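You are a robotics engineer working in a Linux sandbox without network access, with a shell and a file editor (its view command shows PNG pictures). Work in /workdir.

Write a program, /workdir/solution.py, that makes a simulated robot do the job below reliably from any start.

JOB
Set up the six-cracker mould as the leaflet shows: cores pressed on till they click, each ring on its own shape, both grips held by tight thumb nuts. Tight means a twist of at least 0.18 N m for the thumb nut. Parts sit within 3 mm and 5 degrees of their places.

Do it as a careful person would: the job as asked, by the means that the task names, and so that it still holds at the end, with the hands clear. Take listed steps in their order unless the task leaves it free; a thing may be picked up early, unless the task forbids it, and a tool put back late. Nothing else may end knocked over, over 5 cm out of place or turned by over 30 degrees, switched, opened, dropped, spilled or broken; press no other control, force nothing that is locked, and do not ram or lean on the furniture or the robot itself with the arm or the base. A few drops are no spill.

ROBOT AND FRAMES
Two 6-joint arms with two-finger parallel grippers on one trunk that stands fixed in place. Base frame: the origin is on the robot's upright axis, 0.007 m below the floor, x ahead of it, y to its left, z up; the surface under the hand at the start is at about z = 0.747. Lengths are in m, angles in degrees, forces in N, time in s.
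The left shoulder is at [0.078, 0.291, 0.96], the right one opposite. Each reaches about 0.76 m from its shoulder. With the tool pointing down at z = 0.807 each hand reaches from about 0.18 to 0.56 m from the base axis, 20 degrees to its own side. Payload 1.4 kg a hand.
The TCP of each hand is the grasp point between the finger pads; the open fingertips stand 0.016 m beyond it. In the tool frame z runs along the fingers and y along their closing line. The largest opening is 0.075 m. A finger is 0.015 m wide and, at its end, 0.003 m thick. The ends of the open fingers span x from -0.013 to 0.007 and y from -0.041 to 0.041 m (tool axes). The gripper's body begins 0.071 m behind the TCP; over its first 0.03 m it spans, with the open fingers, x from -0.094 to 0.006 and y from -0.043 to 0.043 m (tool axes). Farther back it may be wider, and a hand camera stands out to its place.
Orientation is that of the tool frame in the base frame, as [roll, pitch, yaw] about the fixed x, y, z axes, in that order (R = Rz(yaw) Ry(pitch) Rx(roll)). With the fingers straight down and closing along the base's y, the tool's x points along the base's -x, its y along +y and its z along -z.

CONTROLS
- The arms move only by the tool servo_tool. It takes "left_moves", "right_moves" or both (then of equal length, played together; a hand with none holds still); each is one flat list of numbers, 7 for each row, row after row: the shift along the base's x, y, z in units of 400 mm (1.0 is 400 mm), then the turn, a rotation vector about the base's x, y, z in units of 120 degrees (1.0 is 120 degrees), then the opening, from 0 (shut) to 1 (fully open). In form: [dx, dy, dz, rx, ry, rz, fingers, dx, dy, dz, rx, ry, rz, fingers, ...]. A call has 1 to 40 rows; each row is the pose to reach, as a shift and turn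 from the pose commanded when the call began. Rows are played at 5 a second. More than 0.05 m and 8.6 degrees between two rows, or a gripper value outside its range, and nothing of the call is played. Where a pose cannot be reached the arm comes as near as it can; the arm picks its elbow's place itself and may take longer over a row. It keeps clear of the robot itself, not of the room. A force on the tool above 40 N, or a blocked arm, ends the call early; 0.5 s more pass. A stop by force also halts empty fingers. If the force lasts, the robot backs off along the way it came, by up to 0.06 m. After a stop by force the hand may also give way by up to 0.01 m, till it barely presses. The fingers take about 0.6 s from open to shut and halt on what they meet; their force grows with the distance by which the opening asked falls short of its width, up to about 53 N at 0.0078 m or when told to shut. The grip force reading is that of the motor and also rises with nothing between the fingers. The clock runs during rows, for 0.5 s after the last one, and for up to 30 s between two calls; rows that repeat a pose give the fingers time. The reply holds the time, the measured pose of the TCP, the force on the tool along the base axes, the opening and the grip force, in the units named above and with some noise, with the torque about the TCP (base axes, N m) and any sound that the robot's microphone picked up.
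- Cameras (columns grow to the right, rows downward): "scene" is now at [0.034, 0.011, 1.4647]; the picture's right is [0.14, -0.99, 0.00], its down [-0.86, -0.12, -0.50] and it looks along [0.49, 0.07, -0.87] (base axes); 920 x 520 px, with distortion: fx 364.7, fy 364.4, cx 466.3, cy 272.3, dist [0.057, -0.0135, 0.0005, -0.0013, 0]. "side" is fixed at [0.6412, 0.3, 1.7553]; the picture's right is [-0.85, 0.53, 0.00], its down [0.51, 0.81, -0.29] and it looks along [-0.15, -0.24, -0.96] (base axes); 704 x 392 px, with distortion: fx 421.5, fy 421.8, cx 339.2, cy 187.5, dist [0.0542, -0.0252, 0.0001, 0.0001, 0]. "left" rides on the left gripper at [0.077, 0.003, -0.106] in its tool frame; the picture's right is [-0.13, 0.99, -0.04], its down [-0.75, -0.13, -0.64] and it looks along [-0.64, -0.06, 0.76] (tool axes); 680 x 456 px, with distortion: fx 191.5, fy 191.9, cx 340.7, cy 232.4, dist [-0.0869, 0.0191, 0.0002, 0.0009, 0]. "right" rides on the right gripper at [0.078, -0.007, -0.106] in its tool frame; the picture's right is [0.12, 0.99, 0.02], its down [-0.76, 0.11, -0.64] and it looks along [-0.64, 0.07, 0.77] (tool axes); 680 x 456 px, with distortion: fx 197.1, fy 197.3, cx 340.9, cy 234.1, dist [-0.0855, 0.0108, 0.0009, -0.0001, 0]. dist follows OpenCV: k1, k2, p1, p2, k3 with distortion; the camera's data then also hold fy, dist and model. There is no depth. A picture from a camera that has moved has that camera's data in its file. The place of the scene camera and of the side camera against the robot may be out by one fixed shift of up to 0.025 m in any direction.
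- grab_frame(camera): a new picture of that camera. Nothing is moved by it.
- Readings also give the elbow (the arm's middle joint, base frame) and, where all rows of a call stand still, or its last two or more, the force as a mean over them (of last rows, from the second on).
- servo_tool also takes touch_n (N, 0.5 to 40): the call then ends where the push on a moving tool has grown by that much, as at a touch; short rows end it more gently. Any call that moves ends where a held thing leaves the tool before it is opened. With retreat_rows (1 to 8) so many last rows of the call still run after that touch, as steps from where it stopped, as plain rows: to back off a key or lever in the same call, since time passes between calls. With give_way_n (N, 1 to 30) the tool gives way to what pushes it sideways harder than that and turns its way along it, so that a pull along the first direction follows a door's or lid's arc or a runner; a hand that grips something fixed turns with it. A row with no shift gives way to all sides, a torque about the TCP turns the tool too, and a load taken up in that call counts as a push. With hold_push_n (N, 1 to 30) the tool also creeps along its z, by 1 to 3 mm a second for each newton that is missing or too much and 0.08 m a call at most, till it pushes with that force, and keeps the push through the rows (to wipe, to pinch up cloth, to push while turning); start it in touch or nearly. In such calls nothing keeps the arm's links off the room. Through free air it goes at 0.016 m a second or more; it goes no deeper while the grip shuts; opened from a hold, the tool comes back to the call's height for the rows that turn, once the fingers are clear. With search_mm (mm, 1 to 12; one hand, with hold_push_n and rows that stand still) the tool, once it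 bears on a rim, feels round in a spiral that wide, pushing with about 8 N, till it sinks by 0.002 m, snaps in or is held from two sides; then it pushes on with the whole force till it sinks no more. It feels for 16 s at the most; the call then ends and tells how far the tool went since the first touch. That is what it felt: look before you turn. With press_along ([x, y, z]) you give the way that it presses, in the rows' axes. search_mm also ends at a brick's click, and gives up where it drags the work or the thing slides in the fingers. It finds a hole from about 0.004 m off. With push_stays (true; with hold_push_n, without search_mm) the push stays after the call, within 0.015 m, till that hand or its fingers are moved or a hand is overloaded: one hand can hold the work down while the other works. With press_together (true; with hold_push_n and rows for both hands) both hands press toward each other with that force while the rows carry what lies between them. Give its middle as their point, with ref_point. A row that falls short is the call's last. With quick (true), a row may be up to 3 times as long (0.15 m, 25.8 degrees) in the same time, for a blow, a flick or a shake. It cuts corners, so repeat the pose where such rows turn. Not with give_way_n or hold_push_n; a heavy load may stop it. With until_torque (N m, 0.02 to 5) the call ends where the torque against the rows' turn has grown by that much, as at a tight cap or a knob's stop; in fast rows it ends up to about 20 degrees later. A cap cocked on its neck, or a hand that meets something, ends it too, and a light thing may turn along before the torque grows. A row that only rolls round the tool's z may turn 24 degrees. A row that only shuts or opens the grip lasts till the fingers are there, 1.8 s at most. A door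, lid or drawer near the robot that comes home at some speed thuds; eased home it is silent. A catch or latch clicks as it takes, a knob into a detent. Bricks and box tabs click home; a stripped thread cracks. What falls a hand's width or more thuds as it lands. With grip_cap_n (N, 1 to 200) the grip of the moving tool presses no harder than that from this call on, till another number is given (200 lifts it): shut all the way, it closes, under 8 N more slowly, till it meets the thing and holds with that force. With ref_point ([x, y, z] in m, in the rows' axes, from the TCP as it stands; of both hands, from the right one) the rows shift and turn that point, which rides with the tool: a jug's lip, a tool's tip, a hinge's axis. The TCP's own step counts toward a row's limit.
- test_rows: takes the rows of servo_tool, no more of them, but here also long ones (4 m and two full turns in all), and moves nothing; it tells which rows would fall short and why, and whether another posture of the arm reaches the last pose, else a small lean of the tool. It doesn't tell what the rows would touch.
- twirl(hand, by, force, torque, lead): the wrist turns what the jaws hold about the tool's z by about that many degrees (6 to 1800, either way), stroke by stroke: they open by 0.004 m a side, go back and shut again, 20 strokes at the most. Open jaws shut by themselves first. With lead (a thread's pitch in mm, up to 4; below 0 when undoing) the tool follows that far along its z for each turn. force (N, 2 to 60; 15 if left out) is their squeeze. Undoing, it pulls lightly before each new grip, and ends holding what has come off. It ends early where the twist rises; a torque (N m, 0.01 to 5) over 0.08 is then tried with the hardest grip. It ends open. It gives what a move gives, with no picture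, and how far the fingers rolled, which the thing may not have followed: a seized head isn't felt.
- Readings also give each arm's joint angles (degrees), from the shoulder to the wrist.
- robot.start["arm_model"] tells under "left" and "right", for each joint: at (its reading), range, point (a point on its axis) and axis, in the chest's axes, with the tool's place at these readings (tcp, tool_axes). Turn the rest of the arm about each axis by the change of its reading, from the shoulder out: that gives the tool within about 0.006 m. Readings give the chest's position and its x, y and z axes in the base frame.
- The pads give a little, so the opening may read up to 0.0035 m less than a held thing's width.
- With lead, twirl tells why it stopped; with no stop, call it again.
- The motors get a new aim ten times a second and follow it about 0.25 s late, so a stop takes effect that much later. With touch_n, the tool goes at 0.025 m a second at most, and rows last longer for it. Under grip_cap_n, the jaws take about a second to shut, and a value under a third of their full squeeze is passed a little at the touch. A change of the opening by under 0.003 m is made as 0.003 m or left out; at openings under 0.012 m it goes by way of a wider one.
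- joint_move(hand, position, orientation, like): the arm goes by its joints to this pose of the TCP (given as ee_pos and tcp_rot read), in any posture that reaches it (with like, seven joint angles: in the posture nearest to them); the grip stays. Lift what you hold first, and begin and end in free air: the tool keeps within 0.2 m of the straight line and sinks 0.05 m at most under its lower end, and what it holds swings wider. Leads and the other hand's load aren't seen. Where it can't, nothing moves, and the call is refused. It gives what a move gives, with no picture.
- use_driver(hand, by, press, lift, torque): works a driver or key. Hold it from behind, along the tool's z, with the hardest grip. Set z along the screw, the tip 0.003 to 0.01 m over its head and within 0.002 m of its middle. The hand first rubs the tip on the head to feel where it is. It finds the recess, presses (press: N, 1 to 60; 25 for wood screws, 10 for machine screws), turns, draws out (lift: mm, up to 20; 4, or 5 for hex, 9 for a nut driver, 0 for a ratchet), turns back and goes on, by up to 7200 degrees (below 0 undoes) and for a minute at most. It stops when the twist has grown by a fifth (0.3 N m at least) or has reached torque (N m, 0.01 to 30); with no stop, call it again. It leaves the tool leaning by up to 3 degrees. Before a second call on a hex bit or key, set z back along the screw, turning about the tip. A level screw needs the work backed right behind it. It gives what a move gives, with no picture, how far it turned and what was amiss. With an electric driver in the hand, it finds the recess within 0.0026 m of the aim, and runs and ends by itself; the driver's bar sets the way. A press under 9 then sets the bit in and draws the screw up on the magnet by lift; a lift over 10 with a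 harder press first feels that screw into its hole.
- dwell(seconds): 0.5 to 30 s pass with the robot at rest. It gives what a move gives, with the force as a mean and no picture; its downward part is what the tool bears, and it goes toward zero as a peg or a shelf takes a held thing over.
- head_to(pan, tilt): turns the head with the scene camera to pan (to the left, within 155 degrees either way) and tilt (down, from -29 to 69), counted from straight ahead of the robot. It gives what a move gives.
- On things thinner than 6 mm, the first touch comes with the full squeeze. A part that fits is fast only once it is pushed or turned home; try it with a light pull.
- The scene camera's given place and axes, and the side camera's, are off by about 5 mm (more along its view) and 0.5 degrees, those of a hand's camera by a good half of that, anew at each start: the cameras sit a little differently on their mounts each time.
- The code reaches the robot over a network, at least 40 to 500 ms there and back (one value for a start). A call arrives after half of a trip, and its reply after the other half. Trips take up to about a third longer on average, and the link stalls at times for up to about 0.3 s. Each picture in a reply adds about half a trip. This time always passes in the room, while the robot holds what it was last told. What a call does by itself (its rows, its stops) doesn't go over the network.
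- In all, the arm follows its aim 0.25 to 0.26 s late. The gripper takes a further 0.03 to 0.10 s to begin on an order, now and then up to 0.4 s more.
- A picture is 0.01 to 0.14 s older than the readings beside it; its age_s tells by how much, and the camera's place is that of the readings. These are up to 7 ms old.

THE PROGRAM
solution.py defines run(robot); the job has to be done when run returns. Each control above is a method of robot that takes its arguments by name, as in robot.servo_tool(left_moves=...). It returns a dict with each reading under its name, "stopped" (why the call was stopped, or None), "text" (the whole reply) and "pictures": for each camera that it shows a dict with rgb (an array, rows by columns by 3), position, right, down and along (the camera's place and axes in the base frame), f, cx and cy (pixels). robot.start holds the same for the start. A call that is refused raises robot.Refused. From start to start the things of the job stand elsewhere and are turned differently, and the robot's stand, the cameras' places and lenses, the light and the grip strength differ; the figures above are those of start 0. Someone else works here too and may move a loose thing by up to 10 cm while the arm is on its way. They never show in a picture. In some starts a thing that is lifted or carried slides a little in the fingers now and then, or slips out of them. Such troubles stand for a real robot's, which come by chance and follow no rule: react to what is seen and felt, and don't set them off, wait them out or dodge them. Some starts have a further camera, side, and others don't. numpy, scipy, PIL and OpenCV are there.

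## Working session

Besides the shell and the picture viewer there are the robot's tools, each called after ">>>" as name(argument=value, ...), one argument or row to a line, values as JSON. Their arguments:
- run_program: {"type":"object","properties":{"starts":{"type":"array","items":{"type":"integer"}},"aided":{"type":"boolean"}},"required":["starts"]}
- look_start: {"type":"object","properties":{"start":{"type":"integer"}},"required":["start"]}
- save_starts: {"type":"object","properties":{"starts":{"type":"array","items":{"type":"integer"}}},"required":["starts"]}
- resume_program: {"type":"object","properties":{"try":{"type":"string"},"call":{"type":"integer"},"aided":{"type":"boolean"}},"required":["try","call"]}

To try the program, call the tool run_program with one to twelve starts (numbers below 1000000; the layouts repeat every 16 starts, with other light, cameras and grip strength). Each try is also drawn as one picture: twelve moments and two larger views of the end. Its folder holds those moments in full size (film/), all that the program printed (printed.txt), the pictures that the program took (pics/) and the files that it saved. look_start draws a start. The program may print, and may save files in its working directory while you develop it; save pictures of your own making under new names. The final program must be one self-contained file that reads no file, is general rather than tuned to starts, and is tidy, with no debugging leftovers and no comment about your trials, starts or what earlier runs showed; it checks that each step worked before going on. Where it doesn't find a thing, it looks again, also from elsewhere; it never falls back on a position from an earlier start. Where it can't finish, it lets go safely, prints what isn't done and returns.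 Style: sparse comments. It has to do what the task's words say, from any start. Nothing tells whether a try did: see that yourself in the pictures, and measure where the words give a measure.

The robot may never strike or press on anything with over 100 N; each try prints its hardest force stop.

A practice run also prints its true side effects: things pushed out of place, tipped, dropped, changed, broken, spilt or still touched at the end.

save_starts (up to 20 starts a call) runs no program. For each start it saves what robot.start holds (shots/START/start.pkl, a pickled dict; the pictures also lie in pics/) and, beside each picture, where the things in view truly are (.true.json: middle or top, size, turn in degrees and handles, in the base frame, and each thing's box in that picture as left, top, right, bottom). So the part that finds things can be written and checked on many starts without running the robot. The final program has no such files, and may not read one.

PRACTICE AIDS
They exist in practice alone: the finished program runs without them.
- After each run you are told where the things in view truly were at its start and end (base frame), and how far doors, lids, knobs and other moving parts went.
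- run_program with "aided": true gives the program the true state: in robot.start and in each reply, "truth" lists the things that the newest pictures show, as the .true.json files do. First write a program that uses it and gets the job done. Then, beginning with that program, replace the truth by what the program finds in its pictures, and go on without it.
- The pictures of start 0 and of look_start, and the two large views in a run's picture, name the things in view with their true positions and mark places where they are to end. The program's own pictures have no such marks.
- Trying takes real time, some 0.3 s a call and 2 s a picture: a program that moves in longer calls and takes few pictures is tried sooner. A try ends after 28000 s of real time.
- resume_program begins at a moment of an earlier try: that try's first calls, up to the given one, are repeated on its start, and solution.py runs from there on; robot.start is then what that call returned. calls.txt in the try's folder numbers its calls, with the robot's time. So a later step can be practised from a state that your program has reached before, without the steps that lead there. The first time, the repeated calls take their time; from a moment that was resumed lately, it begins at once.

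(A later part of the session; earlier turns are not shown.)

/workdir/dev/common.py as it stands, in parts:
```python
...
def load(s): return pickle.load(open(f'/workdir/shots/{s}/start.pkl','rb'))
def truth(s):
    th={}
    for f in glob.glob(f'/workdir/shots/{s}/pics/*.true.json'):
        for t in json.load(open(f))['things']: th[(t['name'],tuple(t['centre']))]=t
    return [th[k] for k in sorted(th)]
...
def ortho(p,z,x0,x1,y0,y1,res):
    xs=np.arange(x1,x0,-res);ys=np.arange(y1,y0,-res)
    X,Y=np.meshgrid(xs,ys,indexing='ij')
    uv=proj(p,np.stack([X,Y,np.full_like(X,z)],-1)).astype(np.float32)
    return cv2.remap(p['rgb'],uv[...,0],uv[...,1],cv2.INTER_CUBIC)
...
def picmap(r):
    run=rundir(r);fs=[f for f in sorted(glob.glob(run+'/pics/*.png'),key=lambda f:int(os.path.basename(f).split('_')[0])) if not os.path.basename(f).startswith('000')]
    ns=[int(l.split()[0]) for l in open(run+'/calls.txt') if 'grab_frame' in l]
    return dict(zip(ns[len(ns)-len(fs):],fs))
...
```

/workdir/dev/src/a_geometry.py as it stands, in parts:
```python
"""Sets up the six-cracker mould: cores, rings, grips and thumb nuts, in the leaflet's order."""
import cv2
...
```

```bash
cd /workdir; cat dev/common.py dev/rob.py dev/tile.py dev/list.py dev/cal0.py dev/cal2.py; cat solution.py
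```

```text
import pickle,json,glob,numpy as np,cv2
np.set_printoptions(precision=4,suppress=True,linewidth=160)
def load(s): return pickle.load(open(f'/workdir/shots/{s}/start.pkl','rb'))
def truth(s):
    th={}
    for f in glob.glob(f'/workdir/shots/{s}/pics/*.true.json'):
        for t in json.load(open(f))['things']: th[(t['name'],tuple(t['centre']))]=t
    return [th[k] for k in sorted(th)]
def proj(p,X):
    R=np.array([p['right'],p['down'],p['along']]);c=(X-np.array(p['position']))@R.T
    x=c[...,0]/c[...,2];y=c[...,1]/c[...,2];k1,k2,p1,p2,k3=p['dist'];r=x*x+y*y;g=1+k1*r+k2*r*r+k3*r**3
    return np.stack([p['f']*(x*g+2*p1*x*y+p2*(r+2*x*x))+p['cx'],p['fy']*(y*g+p1*(r+2*y*y)+2*p2*x*y)+p['cy']],-1)
def ortho(p,z,x0,x1,y0,y1,res):
    xs=np.arange(x1,x0,-res);ys=np.arange(y1,y0,-res)
    X,Y=np.meshgrid(xs,ys,indexing='ij')
    uv=proj(p,np.stack([X,Y,np.full_like(X,z)],-1)).astype(np.float32)
    return cv2.remap(p['rgb'],uv[...,0],uv[...,1],cv2.INTER_CUBIC)
import os
def rundir(r):
    a=str(r).split('_');return sorted(glob.glob(f'/workdir/runs/{int(a[0]):03d}_start'+(a[1] if len(a)>1 else '*')))[0]
def picmap(r):
    run=rundir(r);fs=[f for f in sorted(glob.glob(run+'/pics/*.png'),key=lambda f:int(os.path.basename(f).split('_')[0])) if not os.path.basename(f).startswith('000')]
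    ns=[int(l.split()[0]) for l in open(run+'/calls.txt') if 'grab_frame' in l]
    return dict(zip(ns[len(ns)-len(fs):],fs))
def getpic(r,n):
    f=picmap(r)[int(n)];p=json.load(open(f[:-4]+'.json'));p['rgb']=cv2.imread(f)[...,::-1].copy()
    for k in('position','right','down','along','dist'): p[k]=np.array(p[k],float)
    p['cam']=f[:-4].split('_')[-1]
    return p
import numpy as np,pickle
from kin import *
np.set_printoptions(precision=4,suppress=True,linewidth=160)
class Rob:
    def __init__(s,robot):
        s.r=robot;s.last=robot.start;s.n=0;s.log=[]
        s.open={h:min(1,s.last[h+'_finger_gap']/0.075) for h in SG}
    def call(s,name,**k):
        r=getattr(s.r,name)(**k);s.n+=1
        if 'left_ee_pos' in r: s.last=r
        s.log.append((s.n,name,k,{a:b for a,b in r.items() if a!='pictures'}))
        return r
    def save(s): pickle.dump(s.log,open('log.pkl','wb'))
    def pose(s,h): return np.array(s.last[h+'_ee_pos']),Ro.from_euler('xyz',s.last[h+'_tcp_rot'],degrees=True).as_matrix()
    def q(s,h):
        q=np.radians(np.delete(s.last[h+'_joint angles'],2));q[4]-=np.pi/2;return q
    def shift(s,h,d,rv=(0,0,0),g=None,step=0.03,astep=8,hold=0,**k):
        d=np.array(d,float);rv=np.array(rv,float)
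        if g is not None: s.open[h]=g
        n=int(max(1,np.ceil(np.linalg.norm(d)/step),np.ceil(np.degrees(np.linalg.norm(rv))/astep)))
        rows=[]
        for t in list(np.arange(1,n+1)/n)+[1]*hold: rows+=list(d*t/0.4)+list(np.degrees(rv)*t/120)+[s.open[h]]
        return s.call('servo_tool',**{h+'_moves':[float(x) for x in rows]},**k)
    def go(s,h,p,R,it=1,verbose=False,**k):
        for i in range(it):
            p0,R0=s.pose(h)
            r=s.shift(h,np.array(p)-p0,Ro.from_matrix(R@R0.T).as_rotvec(),**k)
            p0,R0=s.pose(h)
            if verbose: print('  go',h,'err mm',(p0-p)*1e3,'deg',np.degrees(Ro.from_matrix(R0@R.T).as_rotvec()),r[h+'_contact_force'],r['stopped'])
        return r
    def pic(s,c):
        p=s.call('grab_frame',camera=c)['pictures'][c];p['n']=s.n;return p
def bearing(h,p): return np.arctan2(p[1]+0.3*SG[h],p[0]-0.06)
import sys; sys.path.insert(0,"/workdir/dev")
from common import *
# tile.py run cols [x0 y0 x1 y1 k] -- ids
a=sys.argv[1:];i=a.index('--');run=rundir(a[0]);cols=int(a[1]);o=a[2:i];ims=[]
for n in a[i+1:]:
    f=picmap(a[0])[int(n)] if n.isdigit() else sorted(glob.glob(f'{run}/{n}*'))[0]
    im=cv2.imread(f)
    if o: im=cv2.resize(im[int(o[1]):int(o[3]),int(o[0]):int(o[2])],None,fx=float(o[4]),fy=float(o[4]),interpolation=cv2.INTER_CUBIC)
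    cv2.putText(im,n,(4,18),0,0.6,(0,255,0),2);ims.append(im)
H=max(i.shape[0] for i in ims);W=max(i.shape[1] for i in ims)
ims=[np.pad(i,((0,H-i.shape[0]),(0,W-i.shape[1]),(0,0))) for i in ims]
while len(ims)%cols: ims.append(np.zeros((H,W,3),np.uint8))
cv2.imwrite('/workdir/dev/t.png',np.vstack([np.hstack(ims[j:j+cols]) for j in range(0,len(ims),cols)]))
import json,pickle,glob,sys
import numpy as np
for s in map(int,sys.argv[1:]):
    th={}
    for f in glob.glob(f'shots/{s}/pics/*.true.json'):
        for t in json.load(open(f))['things']:
            th[(t['name'],tuple(t['centre']))]=t
    d=pickle.load(open(f'shots/{s}/start.pkl','rb'))
    print('---',s,list(d['pictures']),d['left_ee_pos'],d['right_ee_pos'],d['head pan, tilt'])
    for k in sorted(th):
        t=th[k]; print('  ',t['name'],t['centre'],t['size'],t['yaw'],t['tilt'],t['foot_top_z'],{a:b for a,b in t.items() if a not in('name','centre','size','yaw','tilt','foot_top_z','box')} or '')
from common import *
from kin import *
from scipy.optimize import least_squares
def sig(rgb):
    f=rgb.astype(np.float32);r,g,b=f[...,0],f[...,1],f[...,2]
    return {'g':g-(r+b)/2,'p':r-g+0.3*(b-g),'y':(r+g)/2-b}
def outline(kind,size,n=48):
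    t=(np.arange(n)+.5)/n*2*np.pi
    if kind=='y':
        N=np.stack([np.cos(t),np.sin(t)],1);return N*size/2,N
    m=4 if kind=='g' else 6;a0=0 if m==4 else np.pi/6
    k=np.arange(n)//(n//m);s=((np.arange(n)%(n//m)+.5)/(n//m)*2-1)*.85
    a=a0+k*2*np.pi/m;N=np.stack([np.cos(a),np.sin(a)],1);T=np.stack([-N[:,1],N[:,0]],1)
    return (N+T*(s*np.tan(np.pi/m))[:,None])*size/2,N
PADS=[(1,1,'g'),(1,0,'p'),(1,-1,'y'),(-1,1,'y'),(-1,0,'p'),(-1,-1,'g')]
def model(G):
    X=[];N=[];C=[]
    for i,j,c in PADS:
        o,n=outline(c,G[2+'gpy'.index(c)]);X.append(np.c_[o+[i*G[0],j*G[1]],np.zeros(len(o))]);N.append(np.c_[n,np.zeros(len(o))]);C+=[c]*len(o)
    return np.vstack(X),np.vstack(N),np.array(C)
def pj(p,T,X):
    c=(X-T[1])@T[0];x=c[:,0]/c[:,2];y=c[:,1]/c[:,2];k1,k2,p1,p2,k3=p['dist'];r=x*x+y*y;g=1+k1*r+k2*r*r
    uv=np.stack([p['f']*(x*g+2*p1*x*y+p2*(r+2*x*x))+p['cx'],p['fy']*(y*g+p1*(r+2*y*y)+2*p2*x*y)+p['cy']],-1)
    return uv,(c[:,2]>0.01)&(r<6)
def samp(S,uv): return cv2.remap(S,uv[...,0].astype(np.float32),uv[...,1].astype(np.float32),cv2.INTER_LINEAR,borderValue=np.nan)
def upd(T,d): return (T[0]@Ro.from_rotvec(d[:3]).as_matrix(),T[1]+T[0]@d[3:6])
def measure(p,S,T,G,L):
    X,N,C=model(G);uv,ok=pj(p,T,X);t=pj(p,T,X+1e-4*np.cross([0,0,1],N))[0]-uv;n=np.stack([t[:,1],-t[:,0]],1);n/=np.linalg.norm(n,axis=1)[:,None]
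    n*=np.sign(((pj(p,T,X+1e-4*N)[0]-uv)*n).sum(1))[:,None]
    s=np.arange(-L-3,L+3.01,.5);P=uv[:,None]+s[None,:,None]*n[:,None];V=np.zeros(P.shape[:2],np.float32)
    for c in 'gpy': V[C==c]=samp(S[c],P[C==c])
    lum=samp(S['l'],P)
    D=np.nan_to_num(V[:,:-2]-V[:,2:]);D[:,:4]=0;D[:,-4:]=0;i=(D*(1-.3*(s[1:-1]/L)**2)).argmax(1).clip(5,len(s)-8);r=np.arange(len(i))
    W=np.stack([D[r,i+k] for k in range(-3,4)],1).clip(0);W=(W-.3*W.max(1,keepdims=True)).clip(0);off=s[i+1]+.5*(W*np.arange(-3,4)).sum(1)/(W.sum(1)+1e-6)
    a=V[r,i+1-5];b=V[r,i+1+5];ok&=(a>25)&(b<.45*a)&(lum[r,i+6]>.3*lum[r,i-4])
    return uv+off[:,None]*n,n,ok
def fit(p,T,G):
    S=sig(p['rgb']);S['l']=p['rgb'].mean(2).astype(np.float32)
    X,N,C=model(G);X2=X-0.004*N;X3=X+0.004*N;best=(-1e9,)
    F={c:np.clip(S[c]/(S['l']+20),0,{'g':.25,'p':.35,'y':.9}[c])/{'g':.25,'p':.35,'y':.9}[c] for c in 'gpy'}
    for a in np.radians(np.arange(-8,8.1,1)):
      for b in np.radians(np.arange(-8,8.1,1)):
        T2=upd(T,np.array([a,b,0,0,0,0]));u,ok=pj(p,T2,X2);u3,_=pj(p,T2,X3)
        sc=sum(np.nansum((samp(F[c],u[None])-samp(F[c],u3[None]))[0][ok&(C==c)]) for c in 'gpy')
        if sc>best[0]: best=(sc,T2)
    T=best[1]
    for L in (10,8,6,4,3,2):
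        m,n,ok=measure(p,S,T,G,L)
        f=lambda d:((pj(p,upd(T,d),X[ok])[0]-m[ok])*n[ok]).sum(1)
        r=least_squares(f,np.zeros(6),loss='cauchy',f_scale=L/4,x_scale=[1,1,1,.1,.1,.1]);T=upd(T,r.x)
    return T,(m,n,ok),r.fun
def camT(p): return np.array([p['right'],p['down'],p['along']]).T,np.array(p['position'])
def orth(R):
    u,s,v=np.linalg.svd(R);return u@v
if __name__=='__main__':
    Rp=Rz(np.radians(-13));tp=np.array([.546,.018,.769]);G=np.array([.038,.072,.041,.043,.045])
    out=[]
    for run in('6_0','6_16'):
        for n in picmap(run):
            p=getpic(run,n);R,t=camT(p);out.append([run,n,p,(Rp.T@orth(R),Rp.T@(t-tp))])
    for it in range(3):
        M=[]
        for o in out:
            T,m,res=fit(o[2],o[3],G);o[3]=T;M.append((m,res))
        good=[i for i in range(len(out)) if M[i][0][2].sum()>130 and np.median(abs(M[i][1]))<1][::2]
        def f(x):
            g=np.r_[x[0],.072,x[1:4]];X=model(g)[0]
            return np.concatenate([((pj(out[i][2],upd(out[i][3],x[4+6*k:10+6*k]),X[M[i][0][2]])[0]-M[i][0][0][M[i][0][2]])*M[i][0][1][M[i][0][2]]).sum(1) for k,i in enumerate(good)])
        r=least_squares(f,np.r_[G[0],G[2:],np.zeros(6*len(good))],loss='cauchy',f_scale=.5,x_scale='jac',max_nfev=8);G=np.r_[r.x[0],.072,r.x[1:4]]
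        print(len(good),G*1e3,np.median(abs(r.fun)))
    print([(o[1],int(m[0][2].sum()),round(float(np.median(abs(m[1]))),2)) for o,m in zip(out,M)])
    pickle.dump((G,[(o[0],o[1],o[3],m[0][2].sum(),np.median(abs(m[1]))) for o,m in zip(out,M)]),open('cal0.pkl','wb'))
from cal1 import *
def grav(h,q):
    A,P=frames(h,q);p,R=fk(h,q)
    M=[(1.0,(P[1]+P[2])/2,1),(1.0,(P[2]+P[3])/2,2),(0.4,P[3]*.3+P[4]*.7,3),(0.8,p+R@[-0.035,0,-0.10],5)]
    return np.array([sum(np.dot(A[j],np.cross(c-P[j],[0,0,-9.81*m])) for m,c,k in M if j<=k) for j in range(6)])
for run in('6_0','6_16'):
    D=data(run)
    for d in D:
        d['g']=grav(d['h'],d['q']);d['dir']=np.clip((d['qc']-d['q'])/np.radians(.1),-1,1)
        p,R=d['tool'];d['m']=(R.T@d['cam'][0],R.T@(d['cam'][1]-p))
    for name,use in(('off',[1,0,0,0,0]),('off+grav',[1,1,0,0,0]),('off+grav+lash',[1,1,1,0,0]),('+gain',[1,1,1,1,0]),('off+gain',[1,0,0,1,0])):
        def res(x,show=False):
            out=[]
            for d in D:
                y=x[5+36*(d['h']=='right'):][:36].reshape(6,6)
                q=d['q']+y[0]+use[1]*y[1]*d['g']+use[2]*y[2]*d['dir']+use[3]*y[3]*(d['q']-np.radians([25,45,70,35,0,0]))
                p,R=fk(d['h'],q);m=upd(d['m'],y[5]);Rc,tc=R@m[0],p+R@m[1]
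                Rp=Rz(x[0]);Rt,tt=Rp@d['T'][0],Rp@d['T'][1]*x[4]+x[1:4]
                e=Ro.from_matrix(Rt@Rc.T).as_rotvec();out.append(np.r_[(tt+np.cross(e,p-tc)-tc)*1e3,np.degrees(e)*4])
            out=np.array(out)
            if show: return out
            pr=np.array([[.05]*6,[.005,.003,.003,.02,.02,.02],[.01]*6,[.03]*6,[1]*6,[.005]*3+[.003]*3])
            return np.r_[out.ravel(),(x[5:].reshape(2,6,6)/pr).ravel()*.5]
        r=least_squares(res,np.r_[-.22,.546,.018,.769,1,np.zeros(72)],x_scale='jac');x=r.x;o=res(x,True)
        print(run,name,'plate',round(np.degrees(x[0]),2),x[1:5]*1e3,'rms mm',o[:,:3].std(0),'deg',o[:,3:].std(0)/4)
        if name in('off','off+grav+lash'):
          for k in range(2):
            y=x[5+36*k:][:36].reshape(6,6);print('    off',np.degrees(y[0]),'mount',np.degrees(y[5,:3]),y[5,3:]*1e3)
            if use[1]: print('    grav deg/Nm',np.degrees(y[1]),'lash',np.degrees(y[2]))
print(D[0]['g'],D[5]['g'])
import sys; sys.path.insert(0,'/workdir/dev')
from rob import *
def run(robot):
    b=Rob(robot);rad=np.radians
    b.go('right',[0.25,-0.40,0.98],tool(0,0))
    h='left'
    b.go(h,[0.45,0.10,0.82],tool(rad(-30),0),it=2)
    for g in (1,0.6,0.25,0):
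        b.shift(h,[0,0,0],g=g,hold=3);b.pic(h)
    b.go(h,[0.40,0.06,0.93],tool(0,0),it=2,g=1)
    b.go('right',[0.36,-0.12,0.92],tool(rad(90),rad(45)),it=2);b.pic('right');b.pic('scene')
    b.go('right',[0.36,-0.04,0.89],tool(rad(90),rad(50)),it=2);b.pic('right')
    b.go(h,[0.40,0.06,0.93],tool(rad(-90),0),it=2,g=0.25);b.pic('right');b.pic('scene')
    b.go('right',[0.3,-0.3,0.92],tool(0,0),it=1)
    b.go(h,[0.35,0.3,0.9],tool(0,0),it=2,g=1)
    b.go(h,[0.39,0.27,0.81],tool(0,rad(15)),it=2,g=1);b.pic(h)
    b.go(h,[0.36,0.27,0.81],tool(0,rad(35)),it=2,g=1);b.pic(h)
    b.go(h,[0.44,0.26,0.81],tool(rad(46),rad(30)),it=2,g=1);b.pic(h)
    b.go(h,[0.52,0.32,0.81],tool(rad(0),rad(15)),it=2,g=1);b.pic(h)
    b.go(h,[0.35,0.3,0.9],tool(0,0),it=1,g=1)
    h='right'
    for ps,p in((74,[0.325,0.02,0.80]),(83,[0.325,-0.05,0.80])):
        b.go(h,np.array(p)+[0,0,0.03],tool(rad(ps),rad(20)),it=1);b.go(h,p,tool(rad(ps),rad(30)),it=2);b.pic(h)
    b.save()
```

View /workdir/start0/pics/000_scene.png

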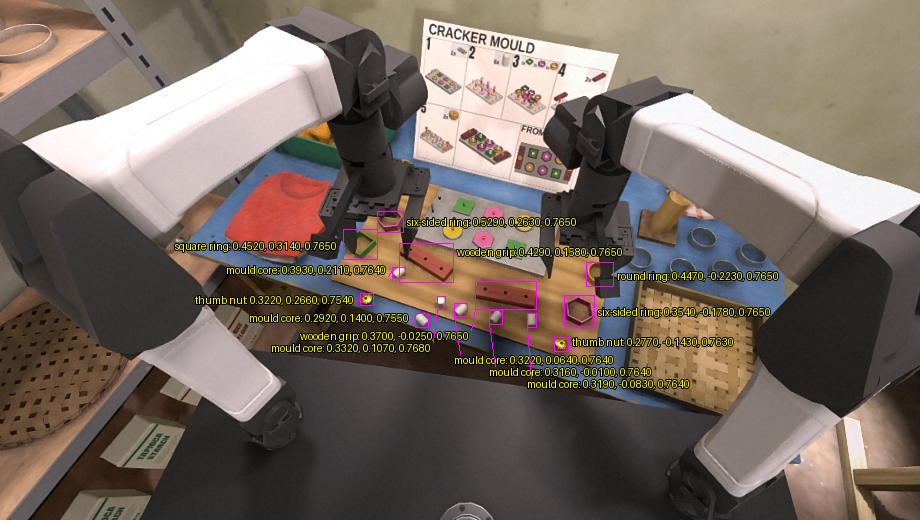

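```bash
cd /workdir; cat dev/kin.py; for r in 3 4 5 6_0 7; do python3 -c "
import sys; sys.path.insert(0,'dev')
from common import *
m=picmap('$r'); print('$r',{k:v.split('_')[-1][:-4] for k,v in m.items()})"; done; cat runs/007_start0/calls.txt | head -20
```

```text
import numpy as np
from scipy.spatial.transform import Rotation as Ro
def Rx(a): c,s=np.cos(a),np.sin(a); return np.array([[1,0,0],[0,c,-s],[0,s,c]])
def Ry(a): c,s=np.cos(a),np.sin(a); return np.array([[c,0,s],[0,1,0],[-s,0,c]])
def Rz(a): c,s=np.cos(a),np.sin(a); return np.array([[c,-s,0],[s,c,0],[0,0,1]])
SG={'left':-1,'right':1}
LO=np.radians([-148,-88,2,-88,-88,-118]);HI=np.radians([173,118,175,88,88,118])
def fk(h,q):
    s=SG[h];p=np.array([0.06,-0.3*s,0.96]);R=Rz(s*q[0])
    p=p+R@[0.02,0,0];R=R@Ry(q[1]);p=p+R@[0,0,0.264];R=R@Ry(q[2]);p=p+R@[-0.06,0,0.245]
    R=R@Ry(q[3]);p=p+R@[0,0,0.074];R=R@Rx(s*q[4])@Rz(s*q[5]);return p+R@[0.044,0,0.1663],R
def ik(h,p,R):
    s=SG[h];w=p-R@[0.044,0,0.1663]-[0.06,-0.3*s,0.96]
    a=np.arctan2(w[1],w[0]);M=Rz(-a)@R
    b=np.arctan2(M[0,2],M[2,2])%(2*np.pi);c=-np.arcsin(np.clip(M[1,2],-1,1));d=np.arctan2(M[1,0],M[1,1])
    r=np.hypot(w[0],w[1])-0.02-0.074*np.sin(b);z=w[2]-0.074*np.cos(b)
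    L1,L2=0.264,np.hypot(.06,.245);o=np.arctan2(.06,.245)
    k=(r*r+z*z-L1*L1-L2*L2)/(2*L1*L2)
    if abs(k)>1: return None
    e=np.arccos(k);q2=np.arctan2(r,z)-np.arctan2(L2*np.sin(e),L1+L2*k);q3=e+o
    return np.array([s*a,q2,q3,b-q2-q3,s*c,s*d])
def tool(psi,th): return Rz(psi)@Ry(np.pi-th)
if __name__=='__main__':
    from common import *
    d=load(0)
    for h in SG:
        q=np.radians(np.delete(d[h+'_joint angles'],2));q[4]-=np.pi/2
        p,R=fk(h,q);print(p,d[h+'_ee_pos'],np.degrees(ik(h,p,R)),np.degrees(q))
    print('max reach, rows psi rel. bearing, cols theta')
    ths=list(range(-75,76,15));print('    ',ths)
    for psi in range(0,181,15):
        row=[]
        for th in ths:
            best=0
            for r in np.arange(0.2,0.8,0.005):
                q=ik('left',np.array([0.06+r,0.3,0.785]),tool(np.radians(psi),np.radians(th)))
                if q is not None and (q>LO).all() and (q<HI).all() and q[2]>np.radians(25): best=r
            row.append(best)
        print(psi,np.round(row,3))
3 {2: 'left'}
4 {4: 'left', 7: 'left', 12: 'left', 16: 'left', 20: 'left', 24: 'left', 25: 'scene', 26: 'side', 28: 'left', 33: 'left', 40: 'left', 41: 'side', 44: 'side'}
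5 {38: 'side', 40: 'left', 42: 'left', 44: 'left', 45: 'side'}
6_0 {52: 'left', 54: 'left', 56: 'left', 58: 'left', 60: 'left', 62: 'left', 64: 'left', 66: 'left', 68: 'left', 70: 'left', 72: 'left', 74: 'left', 76: 'left', 78: 'left', 80: 'left', 82: 'left', 85: 'right', 87: 'right', 89: 'right', 91: 'right', 93: 'right', 95: 'right', 97: 'right', 99: 'right', 101: 'right', 103: 'right', 105: 'right', 107: 'right', 109: 'right', 111: 'right', 113: 'right', 115: 'right'}
7 {5: 'left', 7: 'left', 9: 'left', 11: 'left', 16: 'right', 17: 'scene', 20: 'right', 23: 'right', 24: 'scene', 30: 'left', 33: 'left', 36: 'left', 39: 'left', 44: 'right', 48: 'right'}
1 2.6 s servo_tool
2 5.2 s servo_tool
3 6.0 s servo_tool
4 7.5 s servo_tool
5 7.6 s grab_frame
6 9.2 s servo_tool
7 9.3 s grab_frame
8 11.0 s servo_tool
9 11.1 s grab_frame
10 12.8 s servo_tool
11 12.9 s grab_frame
12 14.5 s servo_tool
13 15.3 s servo_tool
14 18.6 s servo_tool
15 19.5 s servo_tool
16 19.6 s grab_frame
17 19.7 s grab_frame
18 21.0 s servo_tool
19 21.8 s servo_tool
20 21.9 s grab_frame
```

```bash
cd /workdir; python3 dev/tile.py 7 3 -- 5 11 16 20 30 33 36 39 44; cp dev/t.png dev/t1.png; python3 dev/tile.py 4 3 -- 4 7 12 16 20 24 28 33 40
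```

```text
(no output)
```

View /workdir/dev/t1.png

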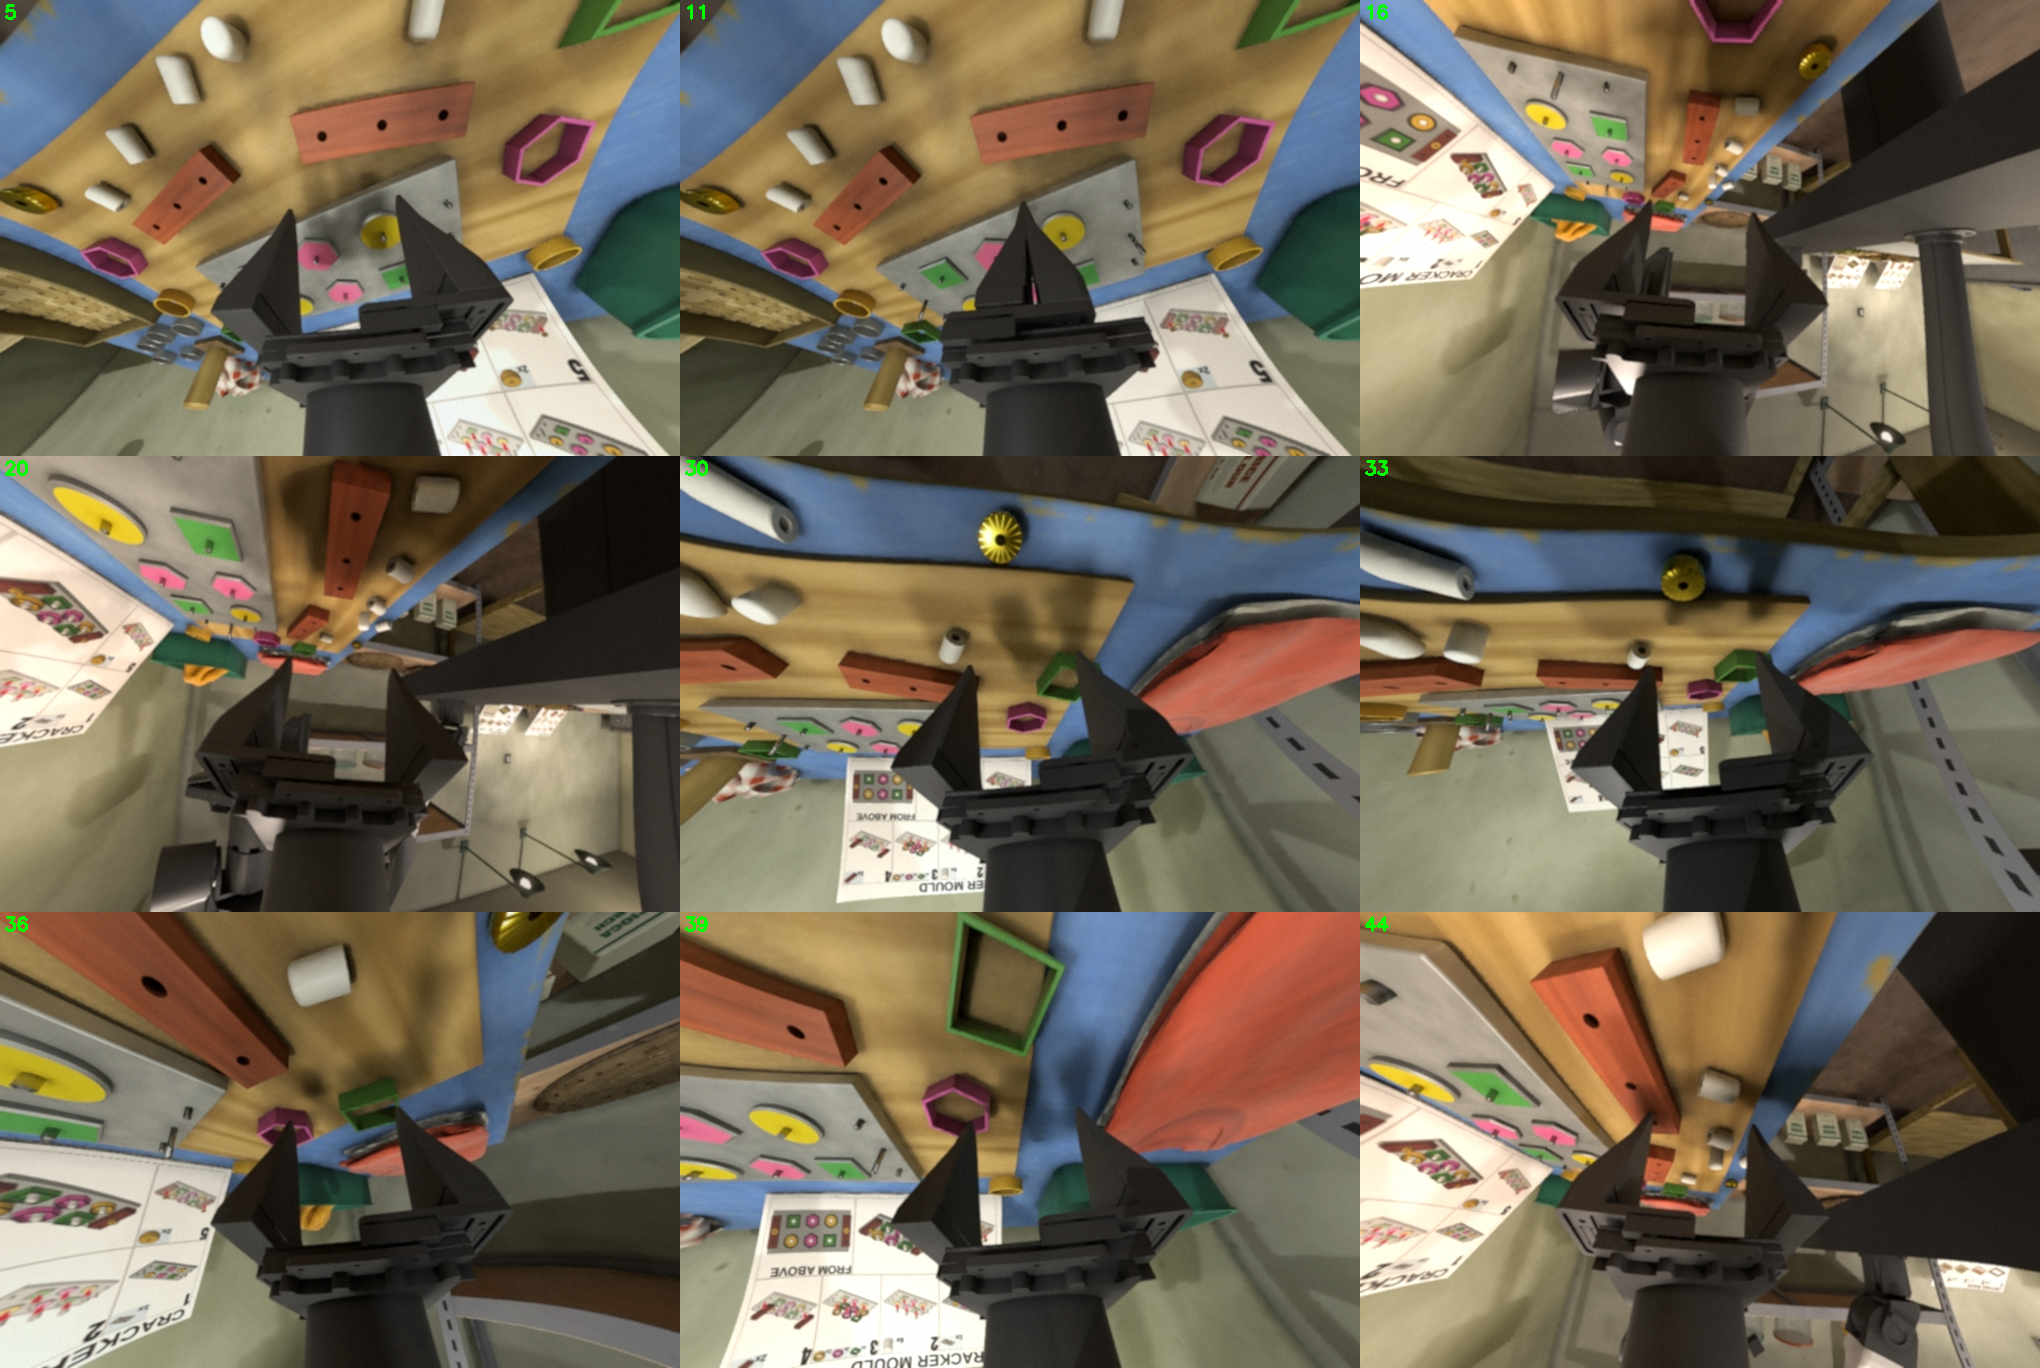

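View /workdir/dev/t.png

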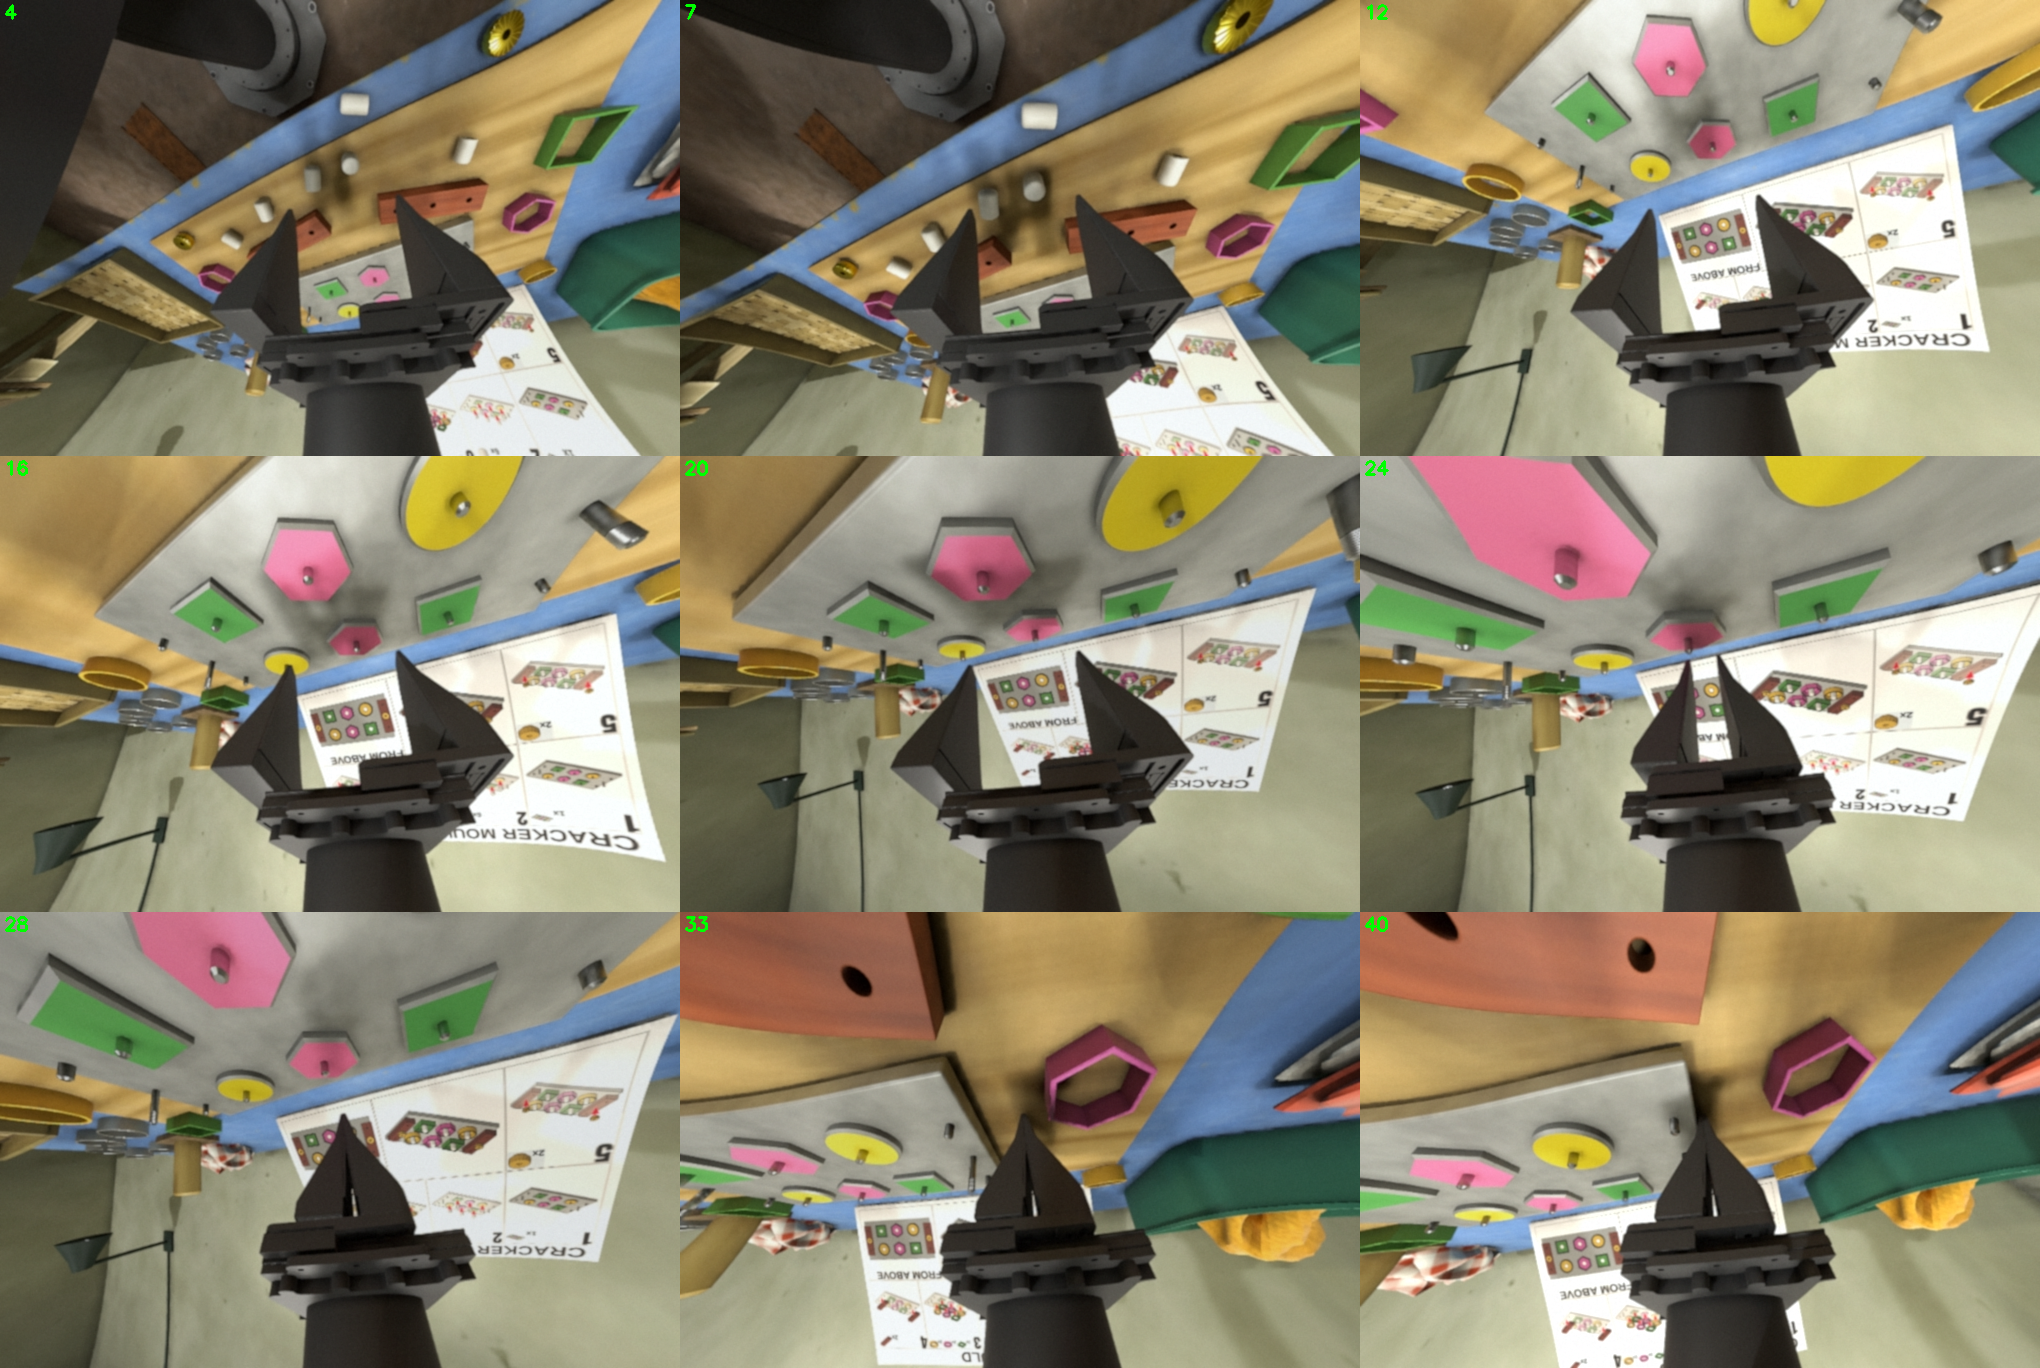

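```bash
cd /workdir; cat > dev/o3.py <<'E'
from common import *
import sys
ims=[]
for s in range(16):
    best=None
    for t in (s,s+16):
        d=load(t)
        if 'side' in d['pictures']: best=(t,d['pictures']['side'])
    if best is None: best=(s,load(s)['pictures']['scene'])
    res=0.002;x0,x1,y0,y1=0.2,0.85,-0.55,0.65
    im=ortho(best[1],0.76,x0,x1,y0,y1,res)[...,::-1].copy()
    P=lambda x,y:(int((y1-y)/res),int((x1-x)/res))
    for y in(.3,-.3):
        for r,c in((.36,(0,255,255)),(.485,(0,255,0)),(.585,(0,0,255))): cv2.circle(im,P(.06,y),int(r/res),c,1)
    for t in truth(s)+truth(s+16):
        c={'mould core':(255,255,255),'thumb nut':(0,200,255)}.get(t['name'],(255,0,255))
        cv2.circle(im,P(*t['centre'][:2]),3,c,-1)
    cv2.putText(im,str(s),(4,22),0,0.8,(0,255,0),2);ims.append(im)
cv2.imwrite('dev/t.png',np.vstack([np.hstack(ims[i:i+3]) for i in range(0,15,3)]))
E
PYTHONPATH=dev python3 dev/o3.py
```

```text
Traceback (most recent call last):
  File "/workdir/dev/o3.py", line 1, in <module>
    from common import *
  File "/workdir/dev/common.py", line 1, in <module>
    import pickle,json,glob,numpy as np,cv2
ModuleNotFoundError: No module named 'cv2'
```

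View /workdir/dev/t.png

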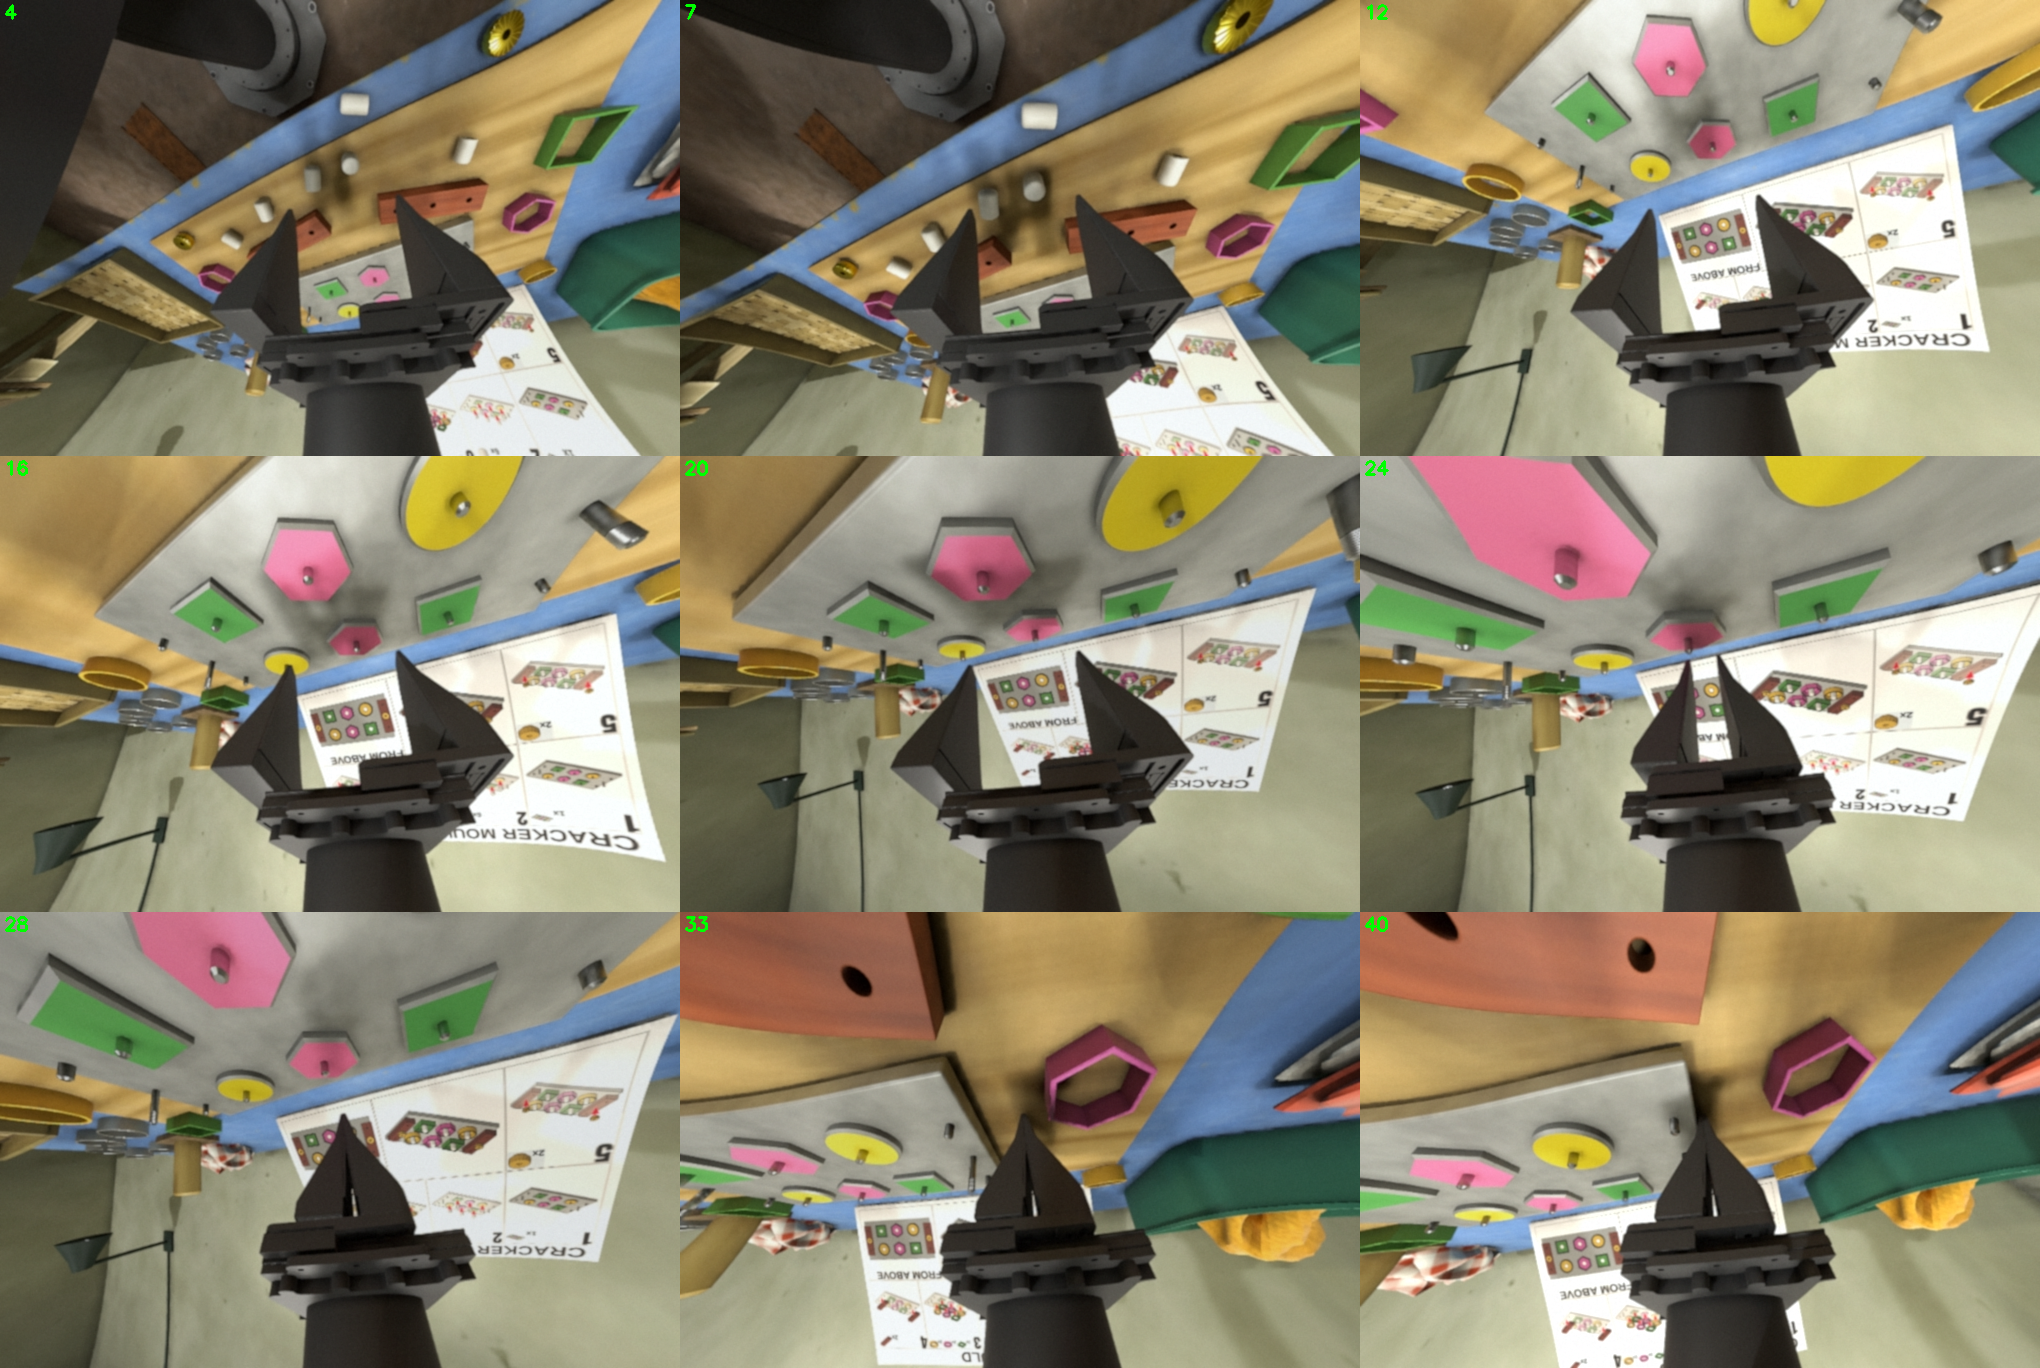

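```bash
cd /workdir; echo $PYTHONPATH; python3 dev/o3.py
```

```text
(no output)
```

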